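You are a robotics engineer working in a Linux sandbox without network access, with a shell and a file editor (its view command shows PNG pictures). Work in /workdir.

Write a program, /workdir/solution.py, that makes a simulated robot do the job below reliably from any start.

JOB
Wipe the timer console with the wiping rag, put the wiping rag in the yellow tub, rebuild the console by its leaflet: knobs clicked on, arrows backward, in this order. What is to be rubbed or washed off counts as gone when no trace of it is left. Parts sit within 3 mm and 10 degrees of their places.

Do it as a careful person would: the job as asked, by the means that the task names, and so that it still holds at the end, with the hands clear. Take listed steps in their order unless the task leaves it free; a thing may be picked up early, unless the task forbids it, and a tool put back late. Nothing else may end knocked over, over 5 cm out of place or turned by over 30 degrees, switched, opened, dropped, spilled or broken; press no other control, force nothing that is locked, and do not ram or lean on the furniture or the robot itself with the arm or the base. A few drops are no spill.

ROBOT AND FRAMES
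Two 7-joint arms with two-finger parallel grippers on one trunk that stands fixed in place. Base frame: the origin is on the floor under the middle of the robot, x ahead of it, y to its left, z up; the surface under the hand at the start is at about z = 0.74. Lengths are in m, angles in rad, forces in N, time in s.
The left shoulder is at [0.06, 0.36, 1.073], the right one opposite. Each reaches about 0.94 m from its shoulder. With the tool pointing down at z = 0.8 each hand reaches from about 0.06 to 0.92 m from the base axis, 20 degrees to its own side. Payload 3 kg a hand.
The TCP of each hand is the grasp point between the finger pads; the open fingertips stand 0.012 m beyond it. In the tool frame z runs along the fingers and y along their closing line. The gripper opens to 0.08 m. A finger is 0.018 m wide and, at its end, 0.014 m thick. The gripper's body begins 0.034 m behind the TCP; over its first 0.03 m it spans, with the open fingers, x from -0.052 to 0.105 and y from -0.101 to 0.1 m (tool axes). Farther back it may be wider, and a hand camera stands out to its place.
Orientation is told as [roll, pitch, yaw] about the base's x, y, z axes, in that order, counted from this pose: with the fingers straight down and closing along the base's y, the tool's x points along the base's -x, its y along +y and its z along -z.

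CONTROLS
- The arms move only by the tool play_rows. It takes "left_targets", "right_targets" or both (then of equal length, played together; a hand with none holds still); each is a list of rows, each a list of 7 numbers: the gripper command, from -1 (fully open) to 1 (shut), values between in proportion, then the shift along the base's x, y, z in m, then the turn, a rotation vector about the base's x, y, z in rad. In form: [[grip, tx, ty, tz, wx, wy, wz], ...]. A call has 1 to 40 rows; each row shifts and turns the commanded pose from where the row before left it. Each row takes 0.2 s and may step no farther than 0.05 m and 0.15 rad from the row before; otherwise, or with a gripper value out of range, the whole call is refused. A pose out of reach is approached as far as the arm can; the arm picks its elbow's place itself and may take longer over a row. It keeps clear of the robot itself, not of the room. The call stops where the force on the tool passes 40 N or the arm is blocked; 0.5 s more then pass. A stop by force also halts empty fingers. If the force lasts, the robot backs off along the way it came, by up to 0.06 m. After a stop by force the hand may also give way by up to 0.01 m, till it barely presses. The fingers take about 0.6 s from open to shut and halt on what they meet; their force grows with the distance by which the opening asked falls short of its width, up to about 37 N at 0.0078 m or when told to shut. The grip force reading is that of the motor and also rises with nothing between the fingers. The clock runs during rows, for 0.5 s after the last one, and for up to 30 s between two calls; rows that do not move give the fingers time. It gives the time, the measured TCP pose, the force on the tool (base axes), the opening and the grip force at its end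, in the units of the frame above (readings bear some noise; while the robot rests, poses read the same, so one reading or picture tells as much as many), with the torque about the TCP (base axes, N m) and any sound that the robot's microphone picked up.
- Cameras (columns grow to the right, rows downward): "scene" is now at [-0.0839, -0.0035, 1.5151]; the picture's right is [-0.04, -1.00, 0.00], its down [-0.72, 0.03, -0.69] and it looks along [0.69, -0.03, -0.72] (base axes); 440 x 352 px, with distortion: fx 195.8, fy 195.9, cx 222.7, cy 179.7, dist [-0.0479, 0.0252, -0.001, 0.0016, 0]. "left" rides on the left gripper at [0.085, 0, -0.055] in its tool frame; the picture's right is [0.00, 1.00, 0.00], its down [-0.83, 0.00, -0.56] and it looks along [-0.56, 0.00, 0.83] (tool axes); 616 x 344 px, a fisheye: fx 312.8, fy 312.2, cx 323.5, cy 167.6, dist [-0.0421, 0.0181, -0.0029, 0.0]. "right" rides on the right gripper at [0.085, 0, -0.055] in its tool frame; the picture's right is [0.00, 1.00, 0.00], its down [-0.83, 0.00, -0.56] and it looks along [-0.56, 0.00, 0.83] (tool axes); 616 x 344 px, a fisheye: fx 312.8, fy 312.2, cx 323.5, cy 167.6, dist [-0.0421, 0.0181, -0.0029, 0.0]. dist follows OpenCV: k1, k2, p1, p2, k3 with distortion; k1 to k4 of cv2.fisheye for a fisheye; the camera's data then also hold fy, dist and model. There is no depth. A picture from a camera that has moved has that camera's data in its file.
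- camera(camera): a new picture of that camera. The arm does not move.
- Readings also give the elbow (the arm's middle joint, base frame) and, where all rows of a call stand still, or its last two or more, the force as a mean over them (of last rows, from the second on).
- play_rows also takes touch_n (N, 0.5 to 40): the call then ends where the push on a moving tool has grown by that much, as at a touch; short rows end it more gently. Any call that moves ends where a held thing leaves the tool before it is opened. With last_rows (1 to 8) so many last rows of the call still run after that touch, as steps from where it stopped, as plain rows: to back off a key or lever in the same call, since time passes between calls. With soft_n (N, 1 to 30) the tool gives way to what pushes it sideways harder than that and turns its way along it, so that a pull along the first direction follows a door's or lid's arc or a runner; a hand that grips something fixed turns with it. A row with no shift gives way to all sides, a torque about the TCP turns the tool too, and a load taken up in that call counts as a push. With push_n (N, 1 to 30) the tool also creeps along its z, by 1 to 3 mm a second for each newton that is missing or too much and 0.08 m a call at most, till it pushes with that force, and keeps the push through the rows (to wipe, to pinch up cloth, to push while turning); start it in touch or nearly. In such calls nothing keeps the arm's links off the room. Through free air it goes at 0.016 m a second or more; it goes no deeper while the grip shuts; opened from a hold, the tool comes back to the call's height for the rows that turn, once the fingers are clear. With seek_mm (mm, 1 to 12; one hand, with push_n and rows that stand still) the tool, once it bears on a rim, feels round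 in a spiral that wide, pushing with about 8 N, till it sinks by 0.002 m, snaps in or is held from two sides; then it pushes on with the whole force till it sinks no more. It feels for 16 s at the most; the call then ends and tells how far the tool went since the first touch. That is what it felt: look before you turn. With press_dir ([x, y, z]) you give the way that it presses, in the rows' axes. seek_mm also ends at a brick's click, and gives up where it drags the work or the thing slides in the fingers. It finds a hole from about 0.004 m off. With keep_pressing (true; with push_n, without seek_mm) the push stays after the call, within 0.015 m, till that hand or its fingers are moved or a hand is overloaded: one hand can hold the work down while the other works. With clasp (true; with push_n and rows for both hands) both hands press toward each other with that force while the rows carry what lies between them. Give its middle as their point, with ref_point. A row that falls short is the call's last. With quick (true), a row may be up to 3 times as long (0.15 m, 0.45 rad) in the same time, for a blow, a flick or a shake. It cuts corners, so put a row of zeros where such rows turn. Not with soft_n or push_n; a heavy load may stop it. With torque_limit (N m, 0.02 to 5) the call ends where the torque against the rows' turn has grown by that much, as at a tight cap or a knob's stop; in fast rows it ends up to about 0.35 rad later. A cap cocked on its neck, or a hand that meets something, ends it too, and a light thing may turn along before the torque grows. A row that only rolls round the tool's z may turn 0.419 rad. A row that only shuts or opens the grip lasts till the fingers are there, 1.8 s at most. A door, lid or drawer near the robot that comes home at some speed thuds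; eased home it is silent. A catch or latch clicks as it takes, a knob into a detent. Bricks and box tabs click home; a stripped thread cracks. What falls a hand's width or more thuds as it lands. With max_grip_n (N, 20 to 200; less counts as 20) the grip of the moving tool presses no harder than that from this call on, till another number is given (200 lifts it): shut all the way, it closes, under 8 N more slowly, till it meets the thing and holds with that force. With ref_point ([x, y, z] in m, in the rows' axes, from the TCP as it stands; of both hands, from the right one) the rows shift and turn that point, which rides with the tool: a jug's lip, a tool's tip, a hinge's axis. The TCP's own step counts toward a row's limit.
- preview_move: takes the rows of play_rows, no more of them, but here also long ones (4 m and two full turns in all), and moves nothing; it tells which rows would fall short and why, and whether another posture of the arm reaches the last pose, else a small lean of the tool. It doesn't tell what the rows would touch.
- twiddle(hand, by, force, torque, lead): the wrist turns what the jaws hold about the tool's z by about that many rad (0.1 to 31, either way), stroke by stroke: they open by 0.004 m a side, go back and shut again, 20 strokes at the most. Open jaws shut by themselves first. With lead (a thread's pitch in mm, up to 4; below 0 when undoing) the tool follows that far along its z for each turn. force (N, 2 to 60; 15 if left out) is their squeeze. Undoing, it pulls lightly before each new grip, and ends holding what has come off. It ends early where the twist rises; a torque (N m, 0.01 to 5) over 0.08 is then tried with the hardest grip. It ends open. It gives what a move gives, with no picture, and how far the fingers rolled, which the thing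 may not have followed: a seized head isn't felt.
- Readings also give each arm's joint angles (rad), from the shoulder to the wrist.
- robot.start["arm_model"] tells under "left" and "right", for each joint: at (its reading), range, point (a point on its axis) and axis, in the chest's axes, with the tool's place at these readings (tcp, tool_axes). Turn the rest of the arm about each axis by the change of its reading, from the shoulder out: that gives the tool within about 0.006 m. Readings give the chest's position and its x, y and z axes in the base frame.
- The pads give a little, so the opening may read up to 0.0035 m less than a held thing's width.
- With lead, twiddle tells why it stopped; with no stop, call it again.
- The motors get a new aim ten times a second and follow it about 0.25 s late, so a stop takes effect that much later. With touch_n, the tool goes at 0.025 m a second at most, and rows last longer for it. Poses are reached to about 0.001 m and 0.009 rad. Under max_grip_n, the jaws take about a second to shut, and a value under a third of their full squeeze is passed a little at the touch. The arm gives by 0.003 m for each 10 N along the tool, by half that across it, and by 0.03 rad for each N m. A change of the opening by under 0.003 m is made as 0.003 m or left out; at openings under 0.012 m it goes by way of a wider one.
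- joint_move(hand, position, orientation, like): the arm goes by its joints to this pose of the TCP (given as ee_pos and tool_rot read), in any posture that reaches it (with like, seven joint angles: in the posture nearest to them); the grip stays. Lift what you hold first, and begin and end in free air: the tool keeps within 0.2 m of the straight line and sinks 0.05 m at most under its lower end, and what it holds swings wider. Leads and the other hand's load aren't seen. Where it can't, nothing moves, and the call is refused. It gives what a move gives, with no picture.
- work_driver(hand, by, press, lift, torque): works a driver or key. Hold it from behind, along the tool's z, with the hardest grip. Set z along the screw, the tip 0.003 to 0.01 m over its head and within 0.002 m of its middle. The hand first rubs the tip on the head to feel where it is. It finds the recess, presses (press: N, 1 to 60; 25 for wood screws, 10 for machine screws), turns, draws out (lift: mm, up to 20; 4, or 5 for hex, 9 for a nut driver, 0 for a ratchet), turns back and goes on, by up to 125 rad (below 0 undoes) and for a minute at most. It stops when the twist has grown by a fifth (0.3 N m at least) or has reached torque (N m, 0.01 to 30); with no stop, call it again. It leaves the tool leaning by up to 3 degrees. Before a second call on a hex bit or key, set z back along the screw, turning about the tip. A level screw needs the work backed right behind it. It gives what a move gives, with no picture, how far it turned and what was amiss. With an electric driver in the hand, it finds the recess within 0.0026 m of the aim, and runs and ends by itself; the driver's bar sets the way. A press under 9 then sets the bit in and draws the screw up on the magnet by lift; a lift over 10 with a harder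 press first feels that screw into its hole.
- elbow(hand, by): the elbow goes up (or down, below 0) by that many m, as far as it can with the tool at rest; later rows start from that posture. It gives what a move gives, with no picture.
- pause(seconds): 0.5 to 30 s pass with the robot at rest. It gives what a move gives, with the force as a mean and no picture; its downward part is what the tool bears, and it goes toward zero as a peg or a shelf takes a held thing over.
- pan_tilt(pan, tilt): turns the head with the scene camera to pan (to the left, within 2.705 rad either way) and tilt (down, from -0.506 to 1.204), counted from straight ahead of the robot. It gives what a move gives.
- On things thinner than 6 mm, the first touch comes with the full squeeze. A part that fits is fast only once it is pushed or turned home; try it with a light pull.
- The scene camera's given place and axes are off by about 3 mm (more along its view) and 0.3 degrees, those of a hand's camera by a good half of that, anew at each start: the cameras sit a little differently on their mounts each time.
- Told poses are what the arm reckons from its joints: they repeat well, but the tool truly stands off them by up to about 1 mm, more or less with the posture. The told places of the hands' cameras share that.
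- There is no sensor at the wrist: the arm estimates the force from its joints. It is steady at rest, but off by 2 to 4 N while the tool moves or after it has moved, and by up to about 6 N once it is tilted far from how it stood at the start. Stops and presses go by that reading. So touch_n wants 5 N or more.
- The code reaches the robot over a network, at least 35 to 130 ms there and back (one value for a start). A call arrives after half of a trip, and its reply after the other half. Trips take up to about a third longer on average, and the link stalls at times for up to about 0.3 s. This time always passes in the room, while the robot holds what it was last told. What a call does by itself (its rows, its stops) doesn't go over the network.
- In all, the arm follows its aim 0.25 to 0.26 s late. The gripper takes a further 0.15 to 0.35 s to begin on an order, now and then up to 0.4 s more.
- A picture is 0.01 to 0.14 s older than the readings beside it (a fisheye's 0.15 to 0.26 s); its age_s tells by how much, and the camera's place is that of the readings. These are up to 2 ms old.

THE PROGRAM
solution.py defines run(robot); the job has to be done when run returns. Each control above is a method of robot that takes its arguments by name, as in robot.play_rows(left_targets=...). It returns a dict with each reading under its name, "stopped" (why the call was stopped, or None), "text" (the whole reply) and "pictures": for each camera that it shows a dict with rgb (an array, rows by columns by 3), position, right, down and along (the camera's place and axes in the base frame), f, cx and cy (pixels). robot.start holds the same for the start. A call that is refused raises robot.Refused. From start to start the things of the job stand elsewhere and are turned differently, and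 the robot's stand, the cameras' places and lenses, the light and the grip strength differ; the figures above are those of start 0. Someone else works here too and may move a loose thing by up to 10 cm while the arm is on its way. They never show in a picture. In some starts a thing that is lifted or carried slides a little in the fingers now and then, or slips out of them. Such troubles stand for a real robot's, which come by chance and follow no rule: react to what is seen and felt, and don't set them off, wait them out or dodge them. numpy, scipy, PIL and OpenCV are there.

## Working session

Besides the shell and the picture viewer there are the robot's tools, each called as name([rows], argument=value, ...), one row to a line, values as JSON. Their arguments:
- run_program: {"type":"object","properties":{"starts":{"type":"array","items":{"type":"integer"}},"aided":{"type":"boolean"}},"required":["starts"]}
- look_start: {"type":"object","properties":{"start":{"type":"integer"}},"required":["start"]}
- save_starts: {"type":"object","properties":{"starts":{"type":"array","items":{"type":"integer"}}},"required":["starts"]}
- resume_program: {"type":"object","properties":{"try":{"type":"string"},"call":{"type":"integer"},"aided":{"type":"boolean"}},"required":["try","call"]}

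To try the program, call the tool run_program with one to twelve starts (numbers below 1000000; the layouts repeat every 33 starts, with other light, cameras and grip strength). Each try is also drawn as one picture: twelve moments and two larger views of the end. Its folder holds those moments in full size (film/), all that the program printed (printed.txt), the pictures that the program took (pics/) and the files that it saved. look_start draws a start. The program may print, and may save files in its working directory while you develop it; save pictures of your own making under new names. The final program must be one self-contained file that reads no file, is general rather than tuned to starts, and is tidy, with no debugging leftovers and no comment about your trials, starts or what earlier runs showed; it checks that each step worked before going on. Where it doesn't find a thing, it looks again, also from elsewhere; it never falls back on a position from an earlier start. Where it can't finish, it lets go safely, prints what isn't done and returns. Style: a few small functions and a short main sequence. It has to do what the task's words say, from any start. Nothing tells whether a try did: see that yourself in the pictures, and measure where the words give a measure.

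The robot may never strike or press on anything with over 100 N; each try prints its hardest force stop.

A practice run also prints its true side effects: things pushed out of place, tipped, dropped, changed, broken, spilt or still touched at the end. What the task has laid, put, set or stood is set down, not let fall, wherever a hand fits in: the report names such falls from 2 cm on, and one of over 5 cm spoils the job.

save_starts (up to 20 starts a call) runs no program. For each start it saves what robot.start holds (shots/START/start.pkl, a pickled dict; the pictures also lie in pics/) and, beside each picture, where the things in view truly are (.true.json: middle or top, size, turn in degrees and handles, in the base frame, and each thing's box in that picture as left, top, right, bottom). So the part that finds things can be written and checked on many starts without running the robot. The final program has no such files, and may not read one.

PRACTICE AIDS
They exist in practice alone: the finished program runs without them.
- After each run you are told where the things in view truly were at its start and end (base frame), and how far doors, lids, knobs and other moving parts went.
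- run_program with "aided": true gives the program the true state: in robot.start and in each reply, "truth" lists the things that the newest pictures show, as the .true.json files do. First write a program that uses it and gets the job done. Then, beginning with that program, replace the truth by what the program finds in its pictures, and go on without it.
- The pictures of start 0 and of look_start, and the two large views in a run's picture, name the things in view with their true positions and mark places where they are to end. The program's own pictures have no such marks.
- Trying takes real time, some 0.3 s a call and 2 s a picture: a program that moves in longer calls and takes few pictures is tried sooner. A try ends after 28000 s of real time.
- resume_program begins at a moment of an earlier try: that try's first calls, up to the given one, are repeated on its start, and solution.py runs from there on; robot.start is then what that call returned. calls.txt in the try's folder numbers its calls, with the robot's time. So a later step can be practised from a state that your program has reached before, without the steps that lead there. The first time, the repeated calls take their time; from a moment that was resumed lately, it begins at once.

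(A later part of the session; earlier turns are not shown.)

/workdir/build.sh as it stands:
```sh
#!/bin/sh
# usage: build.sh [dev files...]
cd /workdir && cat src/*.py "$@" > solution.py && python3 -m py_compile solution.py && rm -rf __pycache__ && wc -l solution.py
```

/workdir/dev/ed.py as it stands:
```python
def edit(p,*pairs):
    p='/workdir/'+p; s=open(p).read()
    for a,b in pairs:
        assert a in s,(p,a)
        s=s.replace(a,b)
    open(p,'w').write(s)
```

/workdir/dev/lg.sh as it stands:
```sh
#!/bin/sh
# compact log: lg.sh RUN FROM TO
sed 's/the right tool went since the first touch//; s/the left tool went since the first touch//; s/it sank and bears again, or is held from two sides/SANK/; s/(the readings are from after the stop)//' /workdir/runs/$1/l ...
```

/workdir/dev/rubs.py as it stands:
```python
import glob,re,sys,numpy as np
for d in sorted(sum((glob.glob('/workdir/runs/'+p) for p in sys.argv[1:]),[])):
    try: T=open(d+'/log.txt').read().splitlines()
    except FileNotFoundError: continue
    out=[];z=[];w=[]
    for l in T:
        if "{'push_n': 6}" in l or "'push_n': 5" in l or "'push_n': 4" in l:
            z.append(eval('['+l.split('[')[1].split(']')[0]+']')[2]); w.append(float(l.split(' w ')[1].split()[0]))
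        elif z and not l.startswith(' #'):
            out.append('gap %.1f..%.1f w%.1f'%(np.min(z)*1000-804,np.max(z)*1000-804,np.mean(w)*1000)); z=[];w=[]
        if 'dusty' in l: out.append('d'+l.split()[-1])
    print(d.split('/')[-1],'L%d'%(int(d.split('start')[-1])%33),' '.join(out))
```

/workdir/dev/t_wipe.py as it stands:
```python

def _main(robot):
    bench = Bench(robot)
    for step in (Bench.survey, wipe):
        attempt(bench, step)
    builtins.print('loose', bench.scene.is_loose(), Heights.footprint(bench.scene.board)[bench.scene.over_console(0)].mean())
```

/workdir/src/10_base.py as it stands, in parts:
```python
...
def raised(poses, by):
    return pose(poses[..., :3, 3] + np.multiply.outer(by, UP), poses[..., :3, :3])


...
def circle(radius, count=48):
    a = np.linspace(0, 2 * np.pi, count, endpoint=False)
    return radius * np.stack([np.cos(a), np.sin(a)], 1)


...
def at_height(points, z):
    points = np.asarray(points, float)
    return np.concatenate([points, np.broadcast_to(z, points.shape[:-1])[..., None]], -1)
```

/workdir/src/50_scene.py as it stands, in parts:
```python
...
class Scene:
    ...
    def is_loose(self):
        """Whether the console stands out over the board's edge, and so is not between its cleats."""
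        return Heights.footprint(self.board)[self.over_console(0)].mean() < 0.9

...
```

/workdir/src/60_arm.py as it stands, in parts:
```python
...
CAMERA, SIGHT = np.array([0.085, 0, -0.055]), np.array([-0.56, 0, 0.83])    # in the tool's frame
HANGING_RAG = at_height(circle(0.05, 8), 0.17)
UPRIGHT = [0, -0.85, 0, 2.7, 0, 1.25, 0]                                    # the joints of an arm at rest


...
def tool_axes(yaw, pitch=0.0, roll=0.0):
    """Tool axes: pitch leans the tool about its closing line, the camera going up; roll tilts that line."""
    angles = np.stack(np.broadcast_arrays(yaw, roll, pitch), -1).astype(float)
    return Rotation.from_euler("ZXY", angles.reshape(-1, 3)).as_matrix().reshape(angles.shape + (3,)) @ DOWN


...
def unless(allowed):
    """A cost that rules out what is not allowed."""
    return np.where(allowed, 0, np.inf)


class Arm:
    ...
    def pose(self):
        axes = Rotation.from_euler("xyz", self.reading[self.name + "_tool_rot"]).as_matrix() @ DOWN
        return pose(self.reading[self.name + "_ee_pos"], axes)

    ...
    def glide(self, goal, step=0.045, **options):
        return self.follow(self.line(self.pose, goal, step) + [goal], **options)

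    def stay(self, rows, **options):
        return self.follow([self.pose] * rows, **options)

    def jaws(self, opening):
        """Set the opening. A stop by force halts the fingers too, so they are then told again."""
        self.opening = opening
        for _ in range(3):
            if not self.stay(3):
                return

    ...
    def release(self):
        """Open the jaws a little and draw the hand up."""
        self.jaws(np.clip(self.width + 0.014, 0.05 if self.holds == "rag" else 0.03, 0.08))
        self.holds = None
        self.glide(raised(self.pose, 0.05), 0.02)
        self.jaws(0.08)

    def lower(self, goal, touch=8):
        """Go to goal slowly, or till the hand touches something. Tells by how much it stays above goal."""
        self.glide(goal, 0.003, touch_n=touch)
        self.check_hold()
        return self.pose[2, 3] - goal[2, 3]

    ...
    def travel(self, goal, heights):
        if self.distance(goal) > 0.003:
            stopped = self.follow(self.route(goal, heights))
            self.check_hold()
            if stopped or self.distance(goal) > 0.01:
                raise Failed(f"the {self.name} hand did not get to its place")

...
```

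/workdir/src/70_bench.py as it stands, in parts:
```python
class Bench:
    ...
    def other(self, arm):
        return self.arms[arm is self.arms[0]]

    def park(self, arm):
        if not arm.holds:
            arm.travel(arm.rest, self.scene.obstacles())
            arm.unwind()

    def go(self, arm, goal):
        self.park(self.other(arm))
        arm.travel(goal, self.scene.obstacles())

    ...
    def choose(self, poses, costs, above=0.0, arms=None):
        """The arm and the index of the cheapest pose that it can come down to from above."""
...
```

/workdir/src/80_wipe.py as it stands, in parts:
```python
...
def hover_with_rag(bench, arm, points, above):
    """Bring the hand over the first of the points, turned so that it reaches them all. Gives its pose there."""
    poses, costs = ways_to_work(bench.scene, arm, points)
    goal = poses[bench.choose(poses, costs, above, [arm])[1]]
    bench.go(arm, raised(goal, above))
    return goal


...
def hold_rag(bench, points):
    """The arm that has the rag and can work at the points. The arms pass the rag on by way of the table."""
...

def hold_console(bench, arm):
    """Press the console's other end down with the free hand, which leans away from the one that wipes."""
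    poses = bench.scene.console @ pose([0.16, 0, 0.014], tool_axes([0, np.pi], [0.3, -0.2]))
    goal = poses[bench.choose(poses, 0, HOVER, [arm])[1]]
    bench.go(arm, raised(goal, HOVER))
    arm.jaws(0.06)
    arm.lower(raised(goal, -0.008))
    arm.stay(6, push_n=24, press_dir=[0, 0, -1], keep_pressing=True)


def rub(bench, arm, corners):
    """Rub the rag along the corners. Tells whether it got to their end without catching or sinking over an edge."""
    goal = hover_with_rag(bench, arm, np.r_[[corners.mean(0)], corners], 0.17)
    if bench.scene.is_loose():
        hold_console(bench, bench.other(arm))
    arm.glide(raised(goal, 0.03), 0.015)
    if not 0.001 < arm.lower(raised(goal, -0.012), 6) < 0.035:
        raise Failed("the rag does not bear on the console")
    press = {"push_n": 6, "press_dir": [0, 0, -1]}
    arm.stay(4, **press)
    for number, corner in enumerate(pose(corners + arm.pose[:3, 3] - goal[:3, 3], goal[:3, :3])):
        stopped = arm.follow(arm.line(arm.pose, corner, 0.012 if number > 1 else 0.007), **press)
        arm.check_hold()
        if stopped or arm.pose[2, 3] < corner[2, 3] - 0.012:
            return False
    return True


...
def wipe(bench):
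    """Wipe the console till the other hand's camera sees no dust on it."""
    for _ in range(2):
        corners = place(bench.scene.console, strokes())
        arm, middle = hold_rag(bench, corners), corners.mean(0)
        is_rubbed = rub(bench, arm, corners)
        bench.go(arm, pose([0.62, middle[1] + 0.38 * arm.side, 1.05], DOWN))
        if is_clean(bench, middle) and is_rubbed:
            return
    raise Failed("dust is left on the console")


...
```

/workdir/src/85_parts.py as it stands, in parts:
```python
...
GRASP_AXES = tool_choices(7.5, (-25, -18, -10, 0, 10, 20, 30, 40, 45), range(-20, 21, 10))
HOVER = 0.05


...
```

run_program(starts=[252,219,248,223,199], aided=true)

```text
start 252: the program ran to its end; ended at 162 s after 89 calls; force stops 0; side effects: wiping rag is still touched; picture: runs/035_start252/film.png
truly, at the start (base frame, m): wiping rag middle [0.62, 0.522, 0.756], its own corners [[0.69, 0.497, 0.742], [0.693, 0.575, 0.755], [0.551, 0.544, 0.741], [0.644, 0.532, 0.76]], 23% lying open; timer console middle [0.497, -0.083, 0.784], turned 124.0 degrees; rag tub top [0.589, 0.325, 0.744], turned -74.0 degrees; blue dial middle [0.78, 0.057, 0.755], turned 11.0 degrees; green dial middle [0.782, 0.203, 0.753], turned -144.0 degrees; red dial middle [0.726, -0.143, 0.756], turned -173.0 degrees; timer knob middle [0.752, -0.057, 0.763], turned 54.0 degrees; timer knob middle [0.74, -0.275, 0.763], turned -10.0 degrees; timer knob middle [0.79, -0.33, 0.757], turned -48.0 degrees; teal t-shirt middle [0.739, -0.508, 0.769], its own corners (two of the hem, then the upper outer ends) [[0.794, -0.492, 0.741], [0.781, -0.555, 0.741], [0.747, -0.608, 0.742], [0.694, -0.492, 0.741]], the middle of its top edge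 [0.744, -0.562, 0.767], 21% lying open; console parts board middle [0.645, -0.1, 0.753], turned -90.0 degrees; yellow tub middle [0.589, 0.325, 0.767], turned -74.0 degrees
truly, at the end (base frame, m): wiping rag middle [0.605, -0.586, 1.045], its own corners [[0.562, -0.592, 1.024], [0.516, -0.569, 1.056], [0.588, -0.581, 1.013], [0.58, -0.57, 1.062]], 10% lying open; timer console middle [0.497, -0.083, 0.784], turned 124.0 degrees; rag tub top [0.589, 0.325, 0.744], turned -74.0 degrees; blue dial middle [0.78, 0.057, 0.755], turned 11.0 degrees; green dial middle [0.782, 0.203, 0.753], turned -144.0 degrees; red dial middle [0.726, -0.143, 0.756], turned -173.0 degrees; timer knob middle [0.752, -0.057, 0.763], turned 54.0 degrees; timer knob middle [0.74, -0.275, 0.763], turned -10.0 degrees; timer knob middle [0.79, -0.331, 0.757], turned -48.0 degrees; console parts board middle [0.645, -0.1, 0.753], turned -90.0 degrees; teal t-shirt middle [0.739, -0.508, 0.769], its own corners (two of the hem, then the upper outer ends) [[0.794, -0.492, 0.741], [0.781, -0.555, 0.741], [0.747, -0.608, 0.742], [0.694, -0.492, 0.741]], the middle of its top edge [0.744, -0.562, 0.767], 21% lying open; console leaflet middle [0.934, -0.12, 0.873], turned -91.0 degrees
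loose True 0.444326014353727
[89] calls 89 pictures 12 lowest elbow 1.18 q1 0.813 cpu 8

start 219: the program ran to its end; ended at 435 s after 235 calls; force stops 0; side effects: wiping rag is still touched; picture: runs/035_start219/film.png
truly, at the start (base frame, m): wiping rag middle [0.62, 0.522, 0.756], its own corners [[0.69, 0.497, 0.742], [0.693, 0.575, 0.755], [0.551, 0.544, 0.741], [0.644, 0.532, 0.76]], 23% lying open; timer console middle [0.497, -0.083, 0.784], turned 124.0 degrees; rag tub top [0.589, 0.325, 0.744], turned -74.0 degrees; blue dial middle [0.78, 0.057, 0.755], turned 11.0 degrees; green dial middle [0.782, 0.203, 0.753], turned -144.0 degrees; red dial middle [0.726, -0.143, 0.756], turned -173.0 degrees; timer knob middle [0.752, -0.057, 0.763], turned 54.0 degrees; timer knob middle [0.74, -0.275, 0.763], turned -10.0 degrees; timer knob middle [0.79, -0.33, 0.757], turned -48.0 degrees; yellow tub middle [0.589, 0.325, 0.767], turned -74.0 degrees; yellow t-shirt middle [0.826, 0.356, 0.775], its own corners (two of the hem, then the upper outer ends) [[0.921, 0.37, 0.742], [0.835, 0.39, 0.742], [0.749, 0.423, 0.741], [0.865, 0.269, 0.741]], the middle of its top edge [0.74, 0.306, 0.749], 22% lying open; console parts board middle [0.645, -0.1, 0.753], turned -90.0 degrees; teal t-shirt middle [0.739, -0.508, 0.769], its own corners (two of the hem, then the upper outer ends) [[0.794, -0.492, 0.741], [0.781, -0.555, 0.741], [0.747, -0.608, 0.742], [0.694, -0.492, 0.741]], the middle of its top edge [0.744, -0.562, 0.767], 21% lying open
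truly, at the end (base frame, m): wiping rag middle [0.605, -0.589, 1.043], its own corners [[0.615, -0.589, 1.027], [0.622, -0.548, 1.025], [0.591, -0.593, 1.034], [0.634, -0.578, 1.033]], 10% lying open; timer console middle [0.495, -0.084, 0.784], turned 124.0 degrees; rag tub top [0.589, 0.325, 0.744], turned -74.0 degrees; blue dial middle [0.781, 0.057, 0.755], turned 12.0 degrees; green dial middle [0.782, 0.203, 0.753], turned -143.0 degrees; red dial middle [0.726, -0.143, 0.756], turned -173.0 degrees; timer knob middle [0.752, -0.057, 0.763], turned 54.0 degrees; timer knob middle [0.74, -0.275, 0.763], turned -10.0 degrees; timer knob middle [0.79, -0.331, 0.757], turned -48.0 degrees; console parts board middle [0.645, -0.1, 0.753], turned -90.0 degrees; teal t-shirt middle [0.739, -0.508, 0.769], its own corners (two of the hem, then the upper outer ends) [[0.794, -0.492, 0.741], [0.781, -0.555, 0.741], [0.747, -0.608, 0.742], [0.694, -0.492, 0.741]], the middle of its top edge [0.744, -0.562, 0.767], 21% lying open; console leaflet middle [0.934, -0.12, 0.873], turned -91.0 degrees
[89] wipe: the left hand did not get to its place
[160] wipe: the left hand did not get to its place
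loose True 0.42243111366245695
[235] calls 235 pictures 28 lowest elbow 1.1769 q1 0.803 cpu 19

start 248: the program ran to its end; ended at 310 s after 154 calls; force stops 1, the hardest at 40 N; side effects: wiping rag is still touched; picture: runs/035_start248/film.png
truly, at the start (base frame, m): wiping rag middle [0.62, 0.422, 0.756], its own corners [[0.69, 0.397, 0.742], [0.693, 0.475, 0.755], [0.551, 0.444, 0.741], [0.644, 0.431, 0.76]], 23% lying open; timer console middle [0.52, -0.186, 0.785], turned 114.0 degrees; rag tub top [0.597, 0.227, 0.744], turned -81.0 degrees; blue dial middle [0.731, -0.067, 0.756], turned 2.0 degrees; green dial middle [0.768, 0.092, 0.756], turned 131.0 degrees; red dial middle [0.755, -0.208, 0.756], turned -21.0 degrees; timer knob middle [0.703, -0.126, 0.763], turned 175.0 degrees; timer knob middle [0.747, -0.293, 0.763], turned -8.0 degrees; timer knob middle [0.786, -0.446, 0.758], turned -28.0 degrees; yellow tub middle [0.597, 0.227, 0.767], turned -81.0 degrees; yellow t-shirt middle [0.826, 0.256, 0.775], its own corners (two of the hem, then the upper outer ends) [[0.922, 0.27, 0.742], [0.835, 0.29, 0.742], [0.75, 0.323, 0.741], [0.865, 0.169, 0.741]], the middle of its top edge [0.74, 0.206, 0.749], 22% lying open; teal t-shirt middle [0.739, -0.608, 0.769], its own corners (two of the hem, then the upper outer ends) [[0.793, -0.592, 0.741], [0.781, -0.655, 0.741], [0.747, -0.708, 0.742], [0.694, -0.592, 0.741]], the middle of its top edge [0.744, -0.662, 0.767], 21% lying open; console parts board middle [0.645, -0.2, 0.753], turned -90.0 degrees
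truly, at the end (base frame, m): wiping rag middle [0.61, -0.708, 1.037], its own corners [[0.6, -0.694, 1.004], [0.585, -0.648, 1.026], [0.575, -0.683, 0.971], [0.6, -0.717, 1.051]], 14% lying open; timer console middle [0.523, -0.188, 0.785], turned 113.0 degrees; blue dial middle [0.731, -0.067, 0.756], turned 2.0 degrees; green dial middle [0.771, 0.094, 0.755], turned 131.0 degrees; red dial middle [0.755, -0.208, 0.756], turned -21.0 degrees; timer knob middle [0.703, -0.126, 0.763], turned 175.0 degrees; timer knob middle [0.747, -0.293, 0.763], turned -8.0 degrees; timer knob middle [0.787, -0.447, 0.758], turned -26.0 degrees; console parts board middle [0.645, -0.201, 0.753], turned -90.0 degrees; teal t-shirt middle [0.739, -0.608, 0.769], its own corners (two of the hem, then the upper outer ends) [[0.793, -0.592, 0.741], [0.781, -0.655, 0.741], [0.747, -0.708, 0.742], [0.694, -0.592, 0.741]], the middle of its top edge [0.744, -0.662, 0.767], 21% lying open; console leaflet middle [0.923, -0.205, 0.873], turned -91.0 degrees
truly, parts that move: door turns from 0 (shut) to 100 (open) degrees: 0 at the start, 0 to 0 on the way, 0 at the end
[76] wipe: the left hand did not get to its place
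loose True 0.5636778983438036
[154] calls 154 pictures 17 lowest elbow 1.16 q1 1.031 cpu 11

start 223: the program ran to its end; ended at 152 s after 80 calls; force stops 0; side effects: wiping rag is still touched; picture: runs/035_start223/film.png
truly, at the start (base frame, m): wiping rag middle [0.72, 0.322, 0.756], its own corners [[0.79, 0.297, 0.742], [0.793, 0.375, 0.755], [0.651, 0.344, 0.741], [0.744, 0.332, 0.76]], 23% lying open; timer console middle [0.69, -0.3, 0.785], turned -90.0 degrees; rag tub top [0.68, 0.126, 0.744], turned -77.0 degrees; blue dial middle [0.823, -0.15, 0.756], turned -55.0 degrees; green dial middle [0.871, -0.016, 0.756], turned 16.0 degrees; red dial middle [0.865, -0.374, 0.756], turned 119.0 degrees; timer knob middle [0.791, -0.268, 0.763], turned 122.0 degrees; timer knob middle [0.822, -0.481, 0.763], turned -150.0 degrees; timer knob middle [0.804, -0.567, 0.763], turned 53.0 degrees; console parts board middle [0.745, -0.3, 0.753], turned -90.0 degrees; yellow tub middle [0.68, 0.126, 0.767], turned -77.0 degrees
truly, at the end (base frame, m): wiping rag middle [0.62, -0.531, 1.038], its own corners [[0.651, -0.56, 1.02], [0.693, -0.529, 1.035], [0.674, -0.527, 0.996], [0.614, -0.526, 1.08]], 13% lying open; timer console middle [0.69, -0.3, 0.785], turned -90.0 degrees; rag tub top [0.68, 0.126, 0.744], turned -77.0 degrees; blue dial middle [0.823, -0.15, 0.756], turned -55.0 degrees; green dial middle [0.871, -0.016, 0.756], turned 16.0 degrees; red dial middle [0.865, -0.374, 0.756], turned 119.0 degrees; timer knob middle [0.791, -0.268, 0.763], turned 122.0 degrees; timer knob middle [0.822, -0.481, 0.763], turned -150.0 degrees; timer knob middle [0.804, -0.567, 0.763], turned 53.0 degrees; console parts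 board middle [0.745, -0.3, 0.753], turned -90.0 degrees; yellow tub middle [0.68, 0.126, 0.767], turned -77.0 degrees; teal t-shirt middle [0.839, -0.708, 0.769], its own corners (two of the hem, then the upper outer ends) [[0.894, -0.692, 0.741], [0.881, -0.755, 0.741], [0.847, -0.808, 0.742], [0.794, -0.692, 0.741]], the middle of its top edge [0.844, -0.762, 0.767], 21% lying open; console leaflet middle [1.026, -0.305, 0.873], turned -89.0 degrees; yellow t-shirt middle [0.926, 0.156, 0.775], its own corners (two of the hem, then the upper outer ends) [[1.021, 0.17, 0.742], [0.935, 0.19, 0.742], [0.849, 0.223, 0.741], [0.965, 0.069, 0.741]], the middle of its top edge [0.84, 0.106, 0.749], 22% lying open
truly, parts that move: door turns from 0 (shut) to 100 (open) degrees: 0 at the start, 0 to 0 on the way, 0 at the end
loose False 1.0
[80] calls 80 pictures 11 lowest elbow 1.2001 q1 1.199 cpu 8

start 199: the program ran to its end; ended at 103 s after 56 calls; force stops 0; side effects: wiping rag is still touched; picture: runs/035_start199/film.png
truly, at the start (base frame, m): wiping rag middle [0.62, 0.422, 0.756], its own corners [[0.69, 0.397, 0.742], [0.693, 0.475, 0.755], [0.551, 0.444, 0.741], [0.644, 0.432, 0.76]], 23% lying open; timer console middle [0.59, -0.2, 0.785], turned -90.0 degrees; rag tub top [0.601, 0.211, 0.744], turned -94.0 degrees; blue dial middle [0.751, -0.033, 0.756], turned -167.0 degrees; green dial middle [0.757, 0.109, 0.754], turned 71.0 degrees; red dial middle [0.707, -0.154, 0.756], turned -91.0 degrees; timer knob middle [0.765, -0.126, 0.763], turned -93.0 degrees; timer knob middle [0.774, -0.373, 0.763], turned 171.0 degrees; timer knob middle [0.773, -0.463, 0.763], turned -92.0 degrees; yellow tub middle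 [0.601, 0.211, 0.767], turned -94.0 degrees; console parts board middle [0.645, -0.2, 0.753], turned -90.0 degrees; yellow t-shirt middle [0.826, 0.256, 0.775], its own corners (two of the hem, then the upper outer ends) [[0.921, 0.27, 0.742], [0.835, 0.29, 0.742], [0.749, 0.323, 0.741], [0.865, 0.169, 0.741]], the middle of its top edge [0.74, 0.206, 0.749], 22% lying open
truly, at the end (base frame, m): wiping rag middle [0.612, 0.341, 1.026], its own corners [[0.676, 0.343, 1.001], [0.658, 0.39, 1.017], [0.589, 0.354, 0.939], [0.631, 0.349, 1.065]], 14% lying open; timer console middle [0.59, -0.2, 0.785], turned -90.0 degrees; rag tub top [0.601, 0.211, 0.744], turned -94.0 degrees; blue dial middle [0.751, -0.033, 0.756], turned -167.0 degrees; green dial middle [0.757, 0.109, 0.754], turned 71.0 degrees; red dial middle [0.707, -0.154, 0.756], turned -91.0 degrees; timer knob middle [0.765, -0.126, 0.763], turned -93.0 degrees; timer knob middle [0.774, -0.373, 0.763], turned 171.0 degrees; timer knob middle [0.773, -0.463, 0.763], turned -92.0 degrees; console parts board middle [0.645, -0.2, 0.753], turned -90.0 degrees; yellow tub middle [0.601, 0.211, 0.767], turned -94.0 degrees; yellow t-shirt middle [0.826, 0.256, 0.775], its own corners (two of the hem, then the upper outer ends) [[0.921, 0.27, 0.742], [0.835, 0.29, 0.742], [0.749, 0.323, 0.741], [0.865, 0.169, 0.741]], the middle of its top edge [0.74, 0.206, 0.749], 22% lying open; console leaflet middle [0.929, -0.217, 0.873], turned -92.0 degrees
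truly, parts that move: door turns from 0 (shut) to 100 (open) degrees: 0 at the start, 0 to 0 on the way, 0 at the end
loose False 1.0
[56] calls 56 pictures 7 lowest elbow 1.1929 q1 0.583 cpu 5
```

```bash
cd /workdir; python3 dev/rubs.py '035*'; python3 dev/sum.py '035*'; for r in 035_start219 035_start248; do echo; dev/lg.sh $r 0 240 220 | grep -v "'push_n': 6"; done; dev/lg.sh 035_start252 0 99 200 | grep GRIP;  dev/lg.sh 035_start223 0 99 200 | grep GRIP
```

```text
035_start199 L1 gap 7.0..7.9 w5.1 d0
035_start219 L21 gap 9.0..18.0 w8.3 gap 8.9..16.7 w8.7 gap 8.6..16.8 w8.3 d0
035_start223 L25 gap 4.3..5.1 w7.1 d0
035_start248 L17 gap 5.5..10.1 w8.8 gap 6.5..8.0 w8.4 d1 d2
035_start252 L21 gap 9.3..17.3 w7.7 d1 d5
035_start199 L1 #21 ragl0.0063 d0
035_start219 L21 #31 ragl0.0066 clingF #52 ragr0.0083 !!wipe: the left hand did not get to its place clingF #123 ragr0.0092 !!wipe: the left hand did not get to its place clingF #194 ragr0.009 d0
035_start223 L25 #21 ragl0.0092 clingF #32 unwind #45 ragr0.0078 d0
035_start248 L17 #21 ragl0.0066 clingF #39 ragr0.009 !!wipe: the left hand did not get to its place clingF #110 ragr0.0089 #117 STOP40 d1 d2
035_start252 L21 #27 ragl0.0084 clingF #45 ragr0.0084 d1 d5

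#12 tub [0.184, 0.246, 0.174, 0.033, 0.142] [0.587 0.324]
#12 survey True [0.496, -0.085, 0.791] yaw 124 tilt 4 | err [-0.7, -2.2, 0.1] yaw -0 truetilt 4 {'red': [[0.72, -0.15]], 'green': [[0.78, 0.2]], 'blue': [[0.78, 0.06]], 'knob': [[0.74, -0.28], [0.79, -0.33], [0.75, -0.06
 #30 t42 l {'touch_n': 6} [0.6209, 0.5198, 0.7565] F [-0.5, -0.6, 1.9] w 0.0801 TOUCH
#31 GRIP left rag [0.6212, 0.5199, 0.7568] yaw 45 pitch -0 roll 0 w 0.0066 slant 180
 #35 t60 l {'touch_n': 6} [0.4011, -0.2784, 0.7654] F [-0.7, 0.3, -0.1] w 0.0063 
#40 clings False [([0.369, -0.275, 0.759], 0.798)]
 #51 t86 r {'touch_n': 6} [0.3807, -0.2694, 0.7583] F [0.9, -0.2, 3.3] w 0.0801 TOUCH
#52 GRIP right rag [0.3813, -0.2691, 0.7599] yaw 45 pitch 8 roll 0 w 0.0083 slant 180
 #58 t101 l {'touch_n': 8} [0.4055, 0.0476, 0.7992] F [-0.5, 0.0, -0.5] w 0.0597 TOUCH
 #59 t103 l {'push_n': 24, 'keep_pressing': True} [0.4056, 0.0472, 0.799] F [-4.4, 6.0, 21.7] w 0.0595 
 #61 t109 r {'touch_n': 6} [0.5795, -0.2089, 0.819] F [1.4, -0.5, 4.6] w 0.0083 TOUCH
wipe: the left hand did not get to its place
 #94 t172 r {'touch_n': 6} [0.4002, -0.2785, 0.7651] F [-0.5, -0.7, 0.6] w 0.0082 
#99 clings False [([0.395, -0.29, 0.759], 0.792)]
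#114 tub [0.138, 0.059, 0.123, 0.182, 0.232] [0.588 0.324]
#114 survey True [0.495, -0.085, 0.791] yaw 124 tilt 3 | err [-0.9, -2.1, 0.4] yaw -0 truetilt 4 {'red': [[0.72, -0.15]], 'green': [[0.78, 0.2]], 'blue': [[0.78, 0.06]], 'knob': [[0.74, -0.28], [0.75, -0.06], [0.79, -0.3
 #122 t216 r {'touch_n': 6} [0.4104, -0.2898, 0.7586] F [-0.3, -0.2, 3.2] w 0.0797 TOUCH
#123 GRIP right rag [0.4105, -0.2897, 0.7595] yaw -30 pitch 8 roll -0 w 0.0092 slant 180
 #129 t232 l {'touch_n': 8} [0.4064, 0.0479, 0.7993] F [-0.9, -0.7, -0.4] w 0.0597 TOUCH
 #130 t234 l {'push_n': 24, 'keep_pressing': True} [0.4062, 0.0478, 0.7989] F [-3.9, 4.5, 22.6] w 0.0597 
 #132 t240 r {'touch_n': 6} [0.5776, -0.2085, 0.8176] F [-0.5, 1.0, 2.7] w 0.0087 TOUCH
wipe: the left hand did not get to its place
 #165 t304 r {'touch_n': 6} [0.4288, -0.4808, 0.7665] F [-0.1, 1.6, 2.4] w 0.0087 
#170 clings False [([0.413, -0.491, 0.757], 0.787)]
#185 tub [0.161, 0.0, 0.128, 0.152, 0.245] [0.588 0.324]
#185 survey True [0.495, -0.086, 0.791] yaw 123 tilt 4 | err [-0.8, -1.8, -0.2] yaw -1 truetilt 4 {'red': [[0.73, -0.15]], 'green': [[0.78, 0.2]], 'blue': [[0.78, 0.06]], 'knob': [[0.74, -0.28], [0.75, -0.06], [0.79, -0.
 #193 t347 r {'touch_n': 6} [0.4207, -0.5006, 0.758] F [0.3, 0.1, 3.3] w 0.0797 TOUCH
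#194 GRIP right rag [0.42, -0.5002, 0.759] yaw -45 pitch -0 roll 0 w 0.009 slant 180
 #200 t366 l {'touch_n': 8} [0.4049, 0.0477, 0.7992] F [-1.6, 1.4, 1.1] w 0.0595 TOUCH
 #201 t368 l {'push_n': 24, 'keep_pressing': True} [0.4048, 0.0474, 0.7988] F [-4.9, 5.1, 24.9] w 0.0595 
 #203 t374 r {'touch_n': 6} [0.5763, -0.211, 0.8177] F [0.8, -0.5, 3.0] w 0.0083 TOUCH
#235 console [0.327] [0.494, -0.082, 0.791] yaw 124 tilt 4 | err [-0.7, 1.7, -0.2] yaw 0 truetilt 4
#235 dusty 0
#235 tub [] None
calls 235 pictures 28 lowest elbow 1.1769 q1 0.803 cpu 19

#12 tub [0.171, 0.236, 0.198, 0.048, 0.215] [0.595 0.226]
#12 survey True [0.519, -0.188, 0.792] yaw 114 tilt 0 | err [-0.5, -2.0, 0.0] yaw 0 truetilt 0 {'red': [[0.75, -0.21]], 'green': [[0.77, 0.09]], 'blue': [[0.73, -0.07]], 'knob': [[0.74, -0.3], [0.7, -0.13], [0.79, -0.45]
 #20 t32 l {'touch_n': 6} [0.6311, 0.4297, 0.7574] F [-1.7, -2.0, 2.1] w 0.08 TOUCH
#21 GRIP left rag [0.6313, 0.4292, 0.7581] yaw -0 pitch -1 roll -0 w 0.0066 slant 180
 #25 t48 l {'touch_n': 6} [0.3948, 0.1491, 0.7656] F [0.9, -1.2, 1.0] w 0.006 
#30 clings False [([0.402, 0.162, 0.755], 0.778)]
 #38 t70 r {'touch_n': 6} [0.4, 0.1509, 0.7568] F [2.3, 1.2, 0.5] w 0.08 TOUCH
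#39 GRIP right rag [0.4002, 0.1512, 0.7572] yaw 60 pitch -0 roll -0 w 0.009 slant 180
 #45 t88 l {'touch_n': 8} [0.4555, -0.0429, 0.8045] F [-2.2, -0.1, 0.6] w 0.0601 TOUCH
 #46 t90 l {'push_n': 24, 'keep_pressing': True} [0.4564, -0.0437, 0.8014] F [-4.3, 2.1, 22.4] w 0.0598 
 #48 t96 r {'touch_n': 6} [0.5814, -0.3243, 0.8152] F [2.4, -0.6, 2.6] w 0.0089 TOUCH
wipe: the left hand did not get to its place
 #81 t162 r {'touch_n': 6} [0.3945, 0.15, 0.7653] F [0.1, 0.5, 0.0] w 0.0086 
#86 clings False [([0.399, 0.159, 0.758], 0.793)]
#101 tub [0.186, 0.048, 0.217, 0.135, 0.233] [0.595 0.225]
#101 survey True [0.521, -0.189, 0.792] yaw 113 tilt 0 | err [-0.8, -1.9, 0.0] yaw 0 truetilt 0 {'red': [[0.76, -0.21]], 'green': [[0.77, 0.09]], 'blue': [[0.73, -0.07]], 'knob': [[0.75, -0.3], [0.7, -0.13], [0.79, -0.45
 #109 t210 r {'touch_n': 6} [0.3909, 0.1506, 0.7581] F [0.4, -0.3, 2.3] w 0.0796 TOUCH
#110 GRIP right rag [0.3914, 0.1505, 0.7588] yaw -150 pitch 0 roll 0 w 0.0089 slant 180
 #116 t230 l {'touch_n': 8} [0.4589, -0.0423, 0.8048] F [-1.9, -2.5, 2.7] w 0.06 TOUCH
 #117 t231 l {'push_n': 24, 'keep_pressing': True} [0.4591, -0.0423, 0.8035] F [-0.5, -0.5, 2.5] w 0.06 the force on the tool passed its limit at 40 N 
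 #119 t237 r {'touch_n': 6} [0.5801, -0.3269, 0.8152] F [1.5, 0.2, -1.3] w 0.0083 TOUCH
#151 console [0.172] [0.523, -0.186, 0.792] yaw 113 tilt 0 | err [-0.0, 2.2, 0.0] yaw -0 truetilt 0
#151 dusty 1
#154 console [0.287] [0.523, -0.188, 0.792] yaw 112 tilt 0 | err [-0.0, -0.3, 0.0] yaw -1 truetilt 0
#154 dusty 2
#154 tub [] None
calls 154 pictures 17 lowest elbow 1.16 q1 1.031 cpu 11
#27 GRIP left rag [0.6208, 0.5301, 0.7603] yaw 45 pitch -0 roll -0 w 0.0084 slant 180
#45 GRIP right rag [0.4102, -0.2597, 0.759] yaw 45 pitch -0 roll 0 w 0.0084 slant 180
#21 GRIP left rag [0.7406, 0.3104, 0.7574] yaw -45 pitch 0 roll 0 w 0.0092 slant 180
#45 GRIP right rag [0.461, -0.0888, 0.7568] yaw 15 pitch 0 roll 0 w 0.0078 slant 180
```

View /workdir/runs/035_start248/film.png

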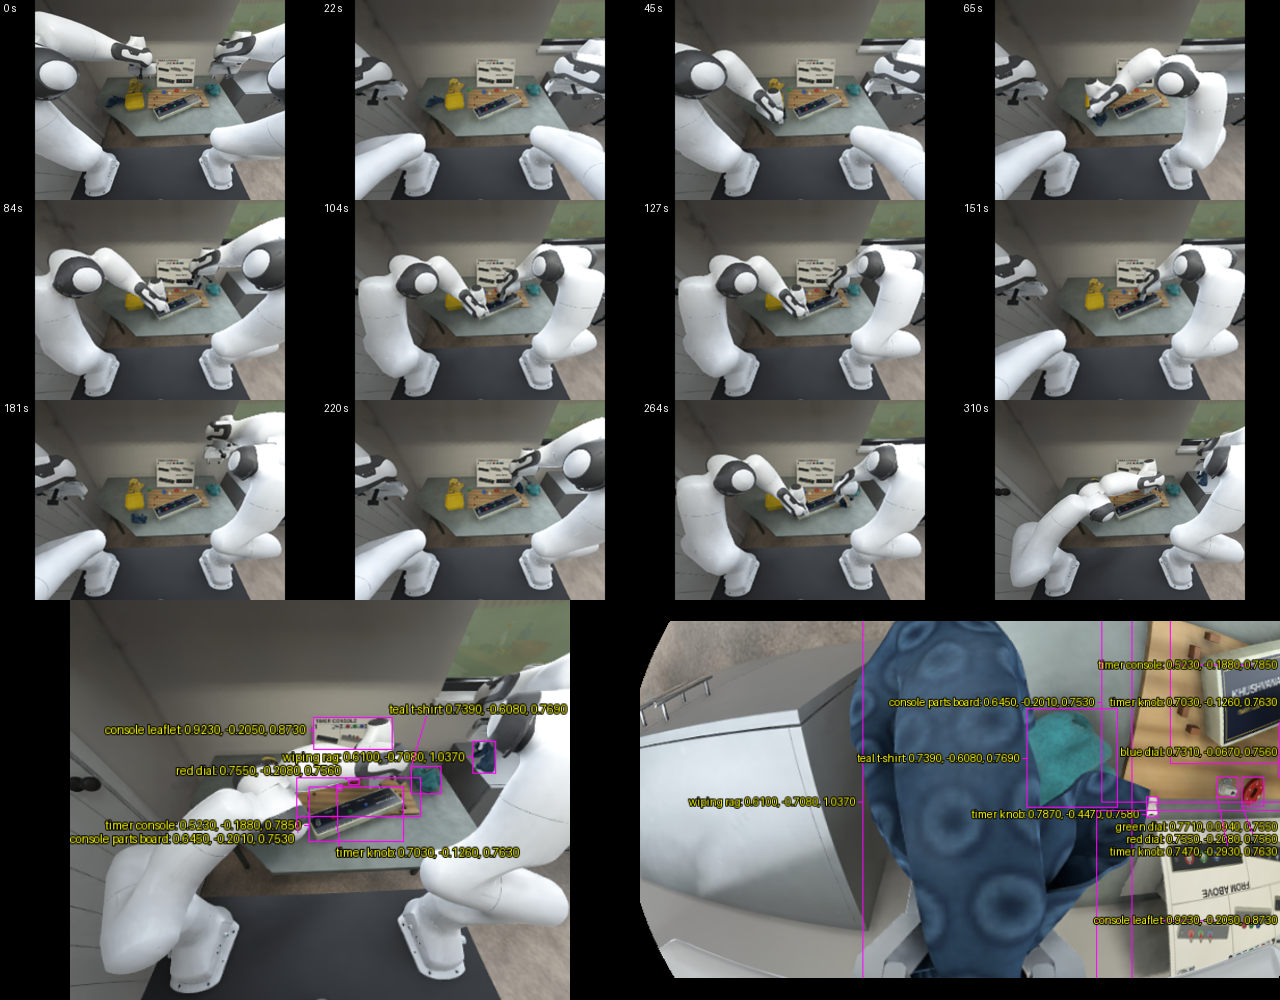

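```bash
cd /workdir; python3 - <<'E'
import sys; sys.path.insert(0,'dev')
from ed import edit
edit('src/80_wipe.py',
('''def hold_console(bench, arm):
    """Press the console's other end down with the free hand, which leans away from the one that wipes."""
''','''def hold_console(bench, arm):
    """Press the console's other end down with the free hand, which leans away from the one that wipes."""
'''),
('''    arm.lower(raised(goal, -0.008))
    arm.stay(6, push_n=24, press_dir=[0, 0, -1], keep_pressing=True)
''','''    arm.lower(raised(goal, -0.016))
    for force in (8, 14, 20):
        arm.stay(5, push_n=force, press_dir=[0, 0, -1], keep_pressing=True)
'''),
('''def rub(bench, arm, corners):
    """Rub the rag along the corners. Tells whether it got to their end without catching or sinking over an edge."""
    goal = hover_with_rag(bench, arm, np.r_[[corners.mean(0)], corners], 0.17)
    if bench.scene.is_loose():
        hold_console(bench, bench.other(arm))
''','''def rub(arm, goal, corners):
    """Rub the rag from goal along the corners. Tells whether that ended without catching or sinking over an edge."""
'''),
('''        arm, middle = hold_rag(bench, corners), corners.mean(0)
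        is_rubbed = rub(bench, arm, corners)
''','''        arm, middle = hold_rag(bench, corners), corners.mean(0)
        goal = hover_with_rag(bench, arm, np.r_[[middle], corners], 0.17)
        with steadied(bench, bench.other(arm)) if bench.scene.is_loose() else contextlib.nullcontext():
            is_rubbed = rub(arm, goal, corners)
'''),
('''def hold_console(bench, arm):
''','''@contextlib.contextmanager
def steadied(bench, arm):
'''),
('''        arm.stay(5, push_n=force, press_dir=[0, 0, -1], keep_pressing=True)
''','''        arm.stay(5, push_n=force, press_dir=[0, 0, -1], keep_pressing=True)
    try:
        yield
    finally:
        arm.glide(raised(goal, 0.02), 0.005)
        arm.release()
'''))
E
awk 'length>120{print FILENAME": "FNR}' src/*.py; ./build.sh dev/hook.py dev/t_wipe.py; sed -n '/^@contextlib/,/^def stow/p' src/80_wipe.py
```

```text
1488 solution.py
@contextlib.contextmanager
def steadied(bench, arm):
    """Press the console's other end down with the free hand, which leans away from the one that wipes."""
    poses = bench.scene.console @ pose([0.16, 0, 0.014], tool_axes([0, np.pi], [0.3, -0.2]))
    goal = poses[bench.choose(poses, 0, HOVER, [arm])[1]]
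    bench.go(arm, raised(goal, HOVER))
    arm.jaws(0.06)
    arm.lower(raised(goal, -0.016))
    for force in (8, 14, 20):
        arm.stay(5, push_n=force, press_dir=[0, 0, -1], keep_pressing=True)
    try:
        yield
    finally:
        arm.glide(raised(goal, 0.02), 0.005)
        arm.release()


def rub(arm, goal, corners):
    """Rub the rag from goal along the corners. Tells whether that ended without catching or sinking over an edge."""
    arm.glide(raised(goal, 0.03), 0.015)
    if not 0.001 < arm.lower(raised(goal, -0.012), 6) < 0.035:
        raise Failed("the rag does not bear on the console")
    press = {"push_n": 6, "press_dir": [0, 0, -1]}
    arm.stay(4, **press)
    for number, corner in enumerate(pose(corners + arm.pose[:3, 3] - goal[:3, 3], goal[:3, :3])):
        stopped = arm.follow(arm.line(arm.pose, corner, 0.012 if number > 1 else 0.007), **press)
        arm.check_hold()
        if stopped or arm.pose[2, 3] < corner[2, 3] - 0.012:
            return False
    return True


def is_clean(bench, middle):
    """Glare can pass for dust, so a patch counts as dusty only if it looks so from three sides."""
    views, dust = [], True
    while len(views) < 3 and np.any(dust):
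        views.append(bench.inspect(middle, 0.2, views))
        bench.scene.sight_console(views[-1])
        dust &= find_dust(views[-1], bench.scene.console)
    bench.scene.tub = newest(find_tub(views), bench.scene.tub)
    return not dust.any()


def wipe(bench):
    """Wipe the console till the other hand's camera sees no dust on it."""
    for _ in range(2):
        corners = place(bench.scene.console, strokes())
        arm, middle = hold_rag(bench, corners), corners.mean(0)
        goal = hover_with_rag(bench, arm, np.r_[[middle], corners], 0.17)
        with steadied(bench, bench.other(arm)) if bench.scene.is_loose() else contextlib.nullcontext():
            is_rubbed = rub(arm, goal, corners)
        bench.go(arm, pose([0.62, middle[1] + 0.38 * arm.side, 1.05], DOWN))
        if is_clean(bench, middle) and is_rubbed:
            return
    raise Failed("dust is left on the console")


def stow(bench):
```

```bash
cd /workdir; python3 - <<'E'
import sys,re; sys.path.insert(0,'dev')
from ed import edit
s=open('src/80_wipe.py').read()
a=s.index('@contextlib.contextmanager'); b=s.index('def rub(')
s=s[:a]+'''def hold_console(bench, arm):
    """Press the console down by its other end, if the free hand gets there. It does so till it is parked."""
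    console = bench.scene.console
    poses = console @ pose([0.16, 0, 0.014], tool_axes([0, np.pi], [0.3, -0.2]))    # leaning away from the rag
    with contextlib.suppress(Failed):
        goal = poses[bench.choose(poses, unless(arm.side * console[1, 0] > 0.3), HOVER, [arm])[1]]
        bench.go(arm, raised(goal, HOVER))
        arm.jaws(0.06)
        arm.lower(raised(goal, -0.016))
        for force in (8, 14, 20):
            arm.stay(5, push_n=force, press_dir=[0, 0, -1], keep_pressing=True)


'''+s[b:]
open('src/80_wipe.py','w').write(s)
edit('src/80_wipe.py',
('''def rub(arm, goal, corners):
    """Rub the rag from goal along the corners. Tells whether that ended without catching or sinking over an edge."""
''','''def rub(bench, arm, corners):
    """Rub the rag along the corners. Tells whether it got to their end without catching or sinking over an edge."""
    goal = hover_with_rag(bench, arm, np.r_[[corners.mean(0)], corners], 0.17)
    if bench.scene.is_loose():
        hold_console(bench, bench.other(arm))
'''),
('''        goal = hover_with_rag(bench, arm, np.r_[[middle], corners], 0.17)
        with steadied(bench, bench.other(arm)) if bench.scene.is_loose() else contextlib.nullcontext():
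            is_rubbed = rub(arm, goal, corners)
''','''        is_rubbed = rub(bench, arm, corners)
'''))
edit('src/70_bench.py',
('''        if not arm.holds:
            arm.travel(arm.rest''','''        if not arm.holds:
            if arm.opening < 0.08:
                arm.release()
            arm.travel(arm.rest'''))
edit('src/85_parts.py',('HOVER = 0.05\n',''))
edit('src/60_arm.py',('HANGING_RAG = at_height(circle(0.05, 8), 0.17)\n','HANGING_RAG = at_height(circle(0.05, 8), 0.17)\nHOVER = 0.05\n'))
E
awk 'length>120{print FILENAME": "FNR}' src/*.py; ./build.sh dev/hook.py dev/t_wipe.py; sed -n 1,12p src/60_arm.py
```

```text
1487 solution.py
# ---------------------------------------------------------------- arms

CAMERA, SIGHT = np.array([0.085, 0, -0.055]), np.array([-0.56, 0, 0.83])    # in the tool's frame
HANGING_RAG = at_height(circle(0.05, 8), 0.17)
HOVER = 0.05
UPRIGHT = [0, -0.85, 0, 2.7, 0, 1.25, 0]                                    # the joints of an arm at rest


def hand_points(opening):
    """Points on the fingers and on the rest of the hand, in the tool's frame."""
    fingers = [(x, side * (opening / 2 + y), z) for side in (-1, 1) for x in (-0.009, 0, 0.009)
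               for y, z in ((0, 0.012), (0.007, 0.012), (0.014, 0.012), (0.014, 0), (0.02, -0.015), (0.027, -0.03))]
```

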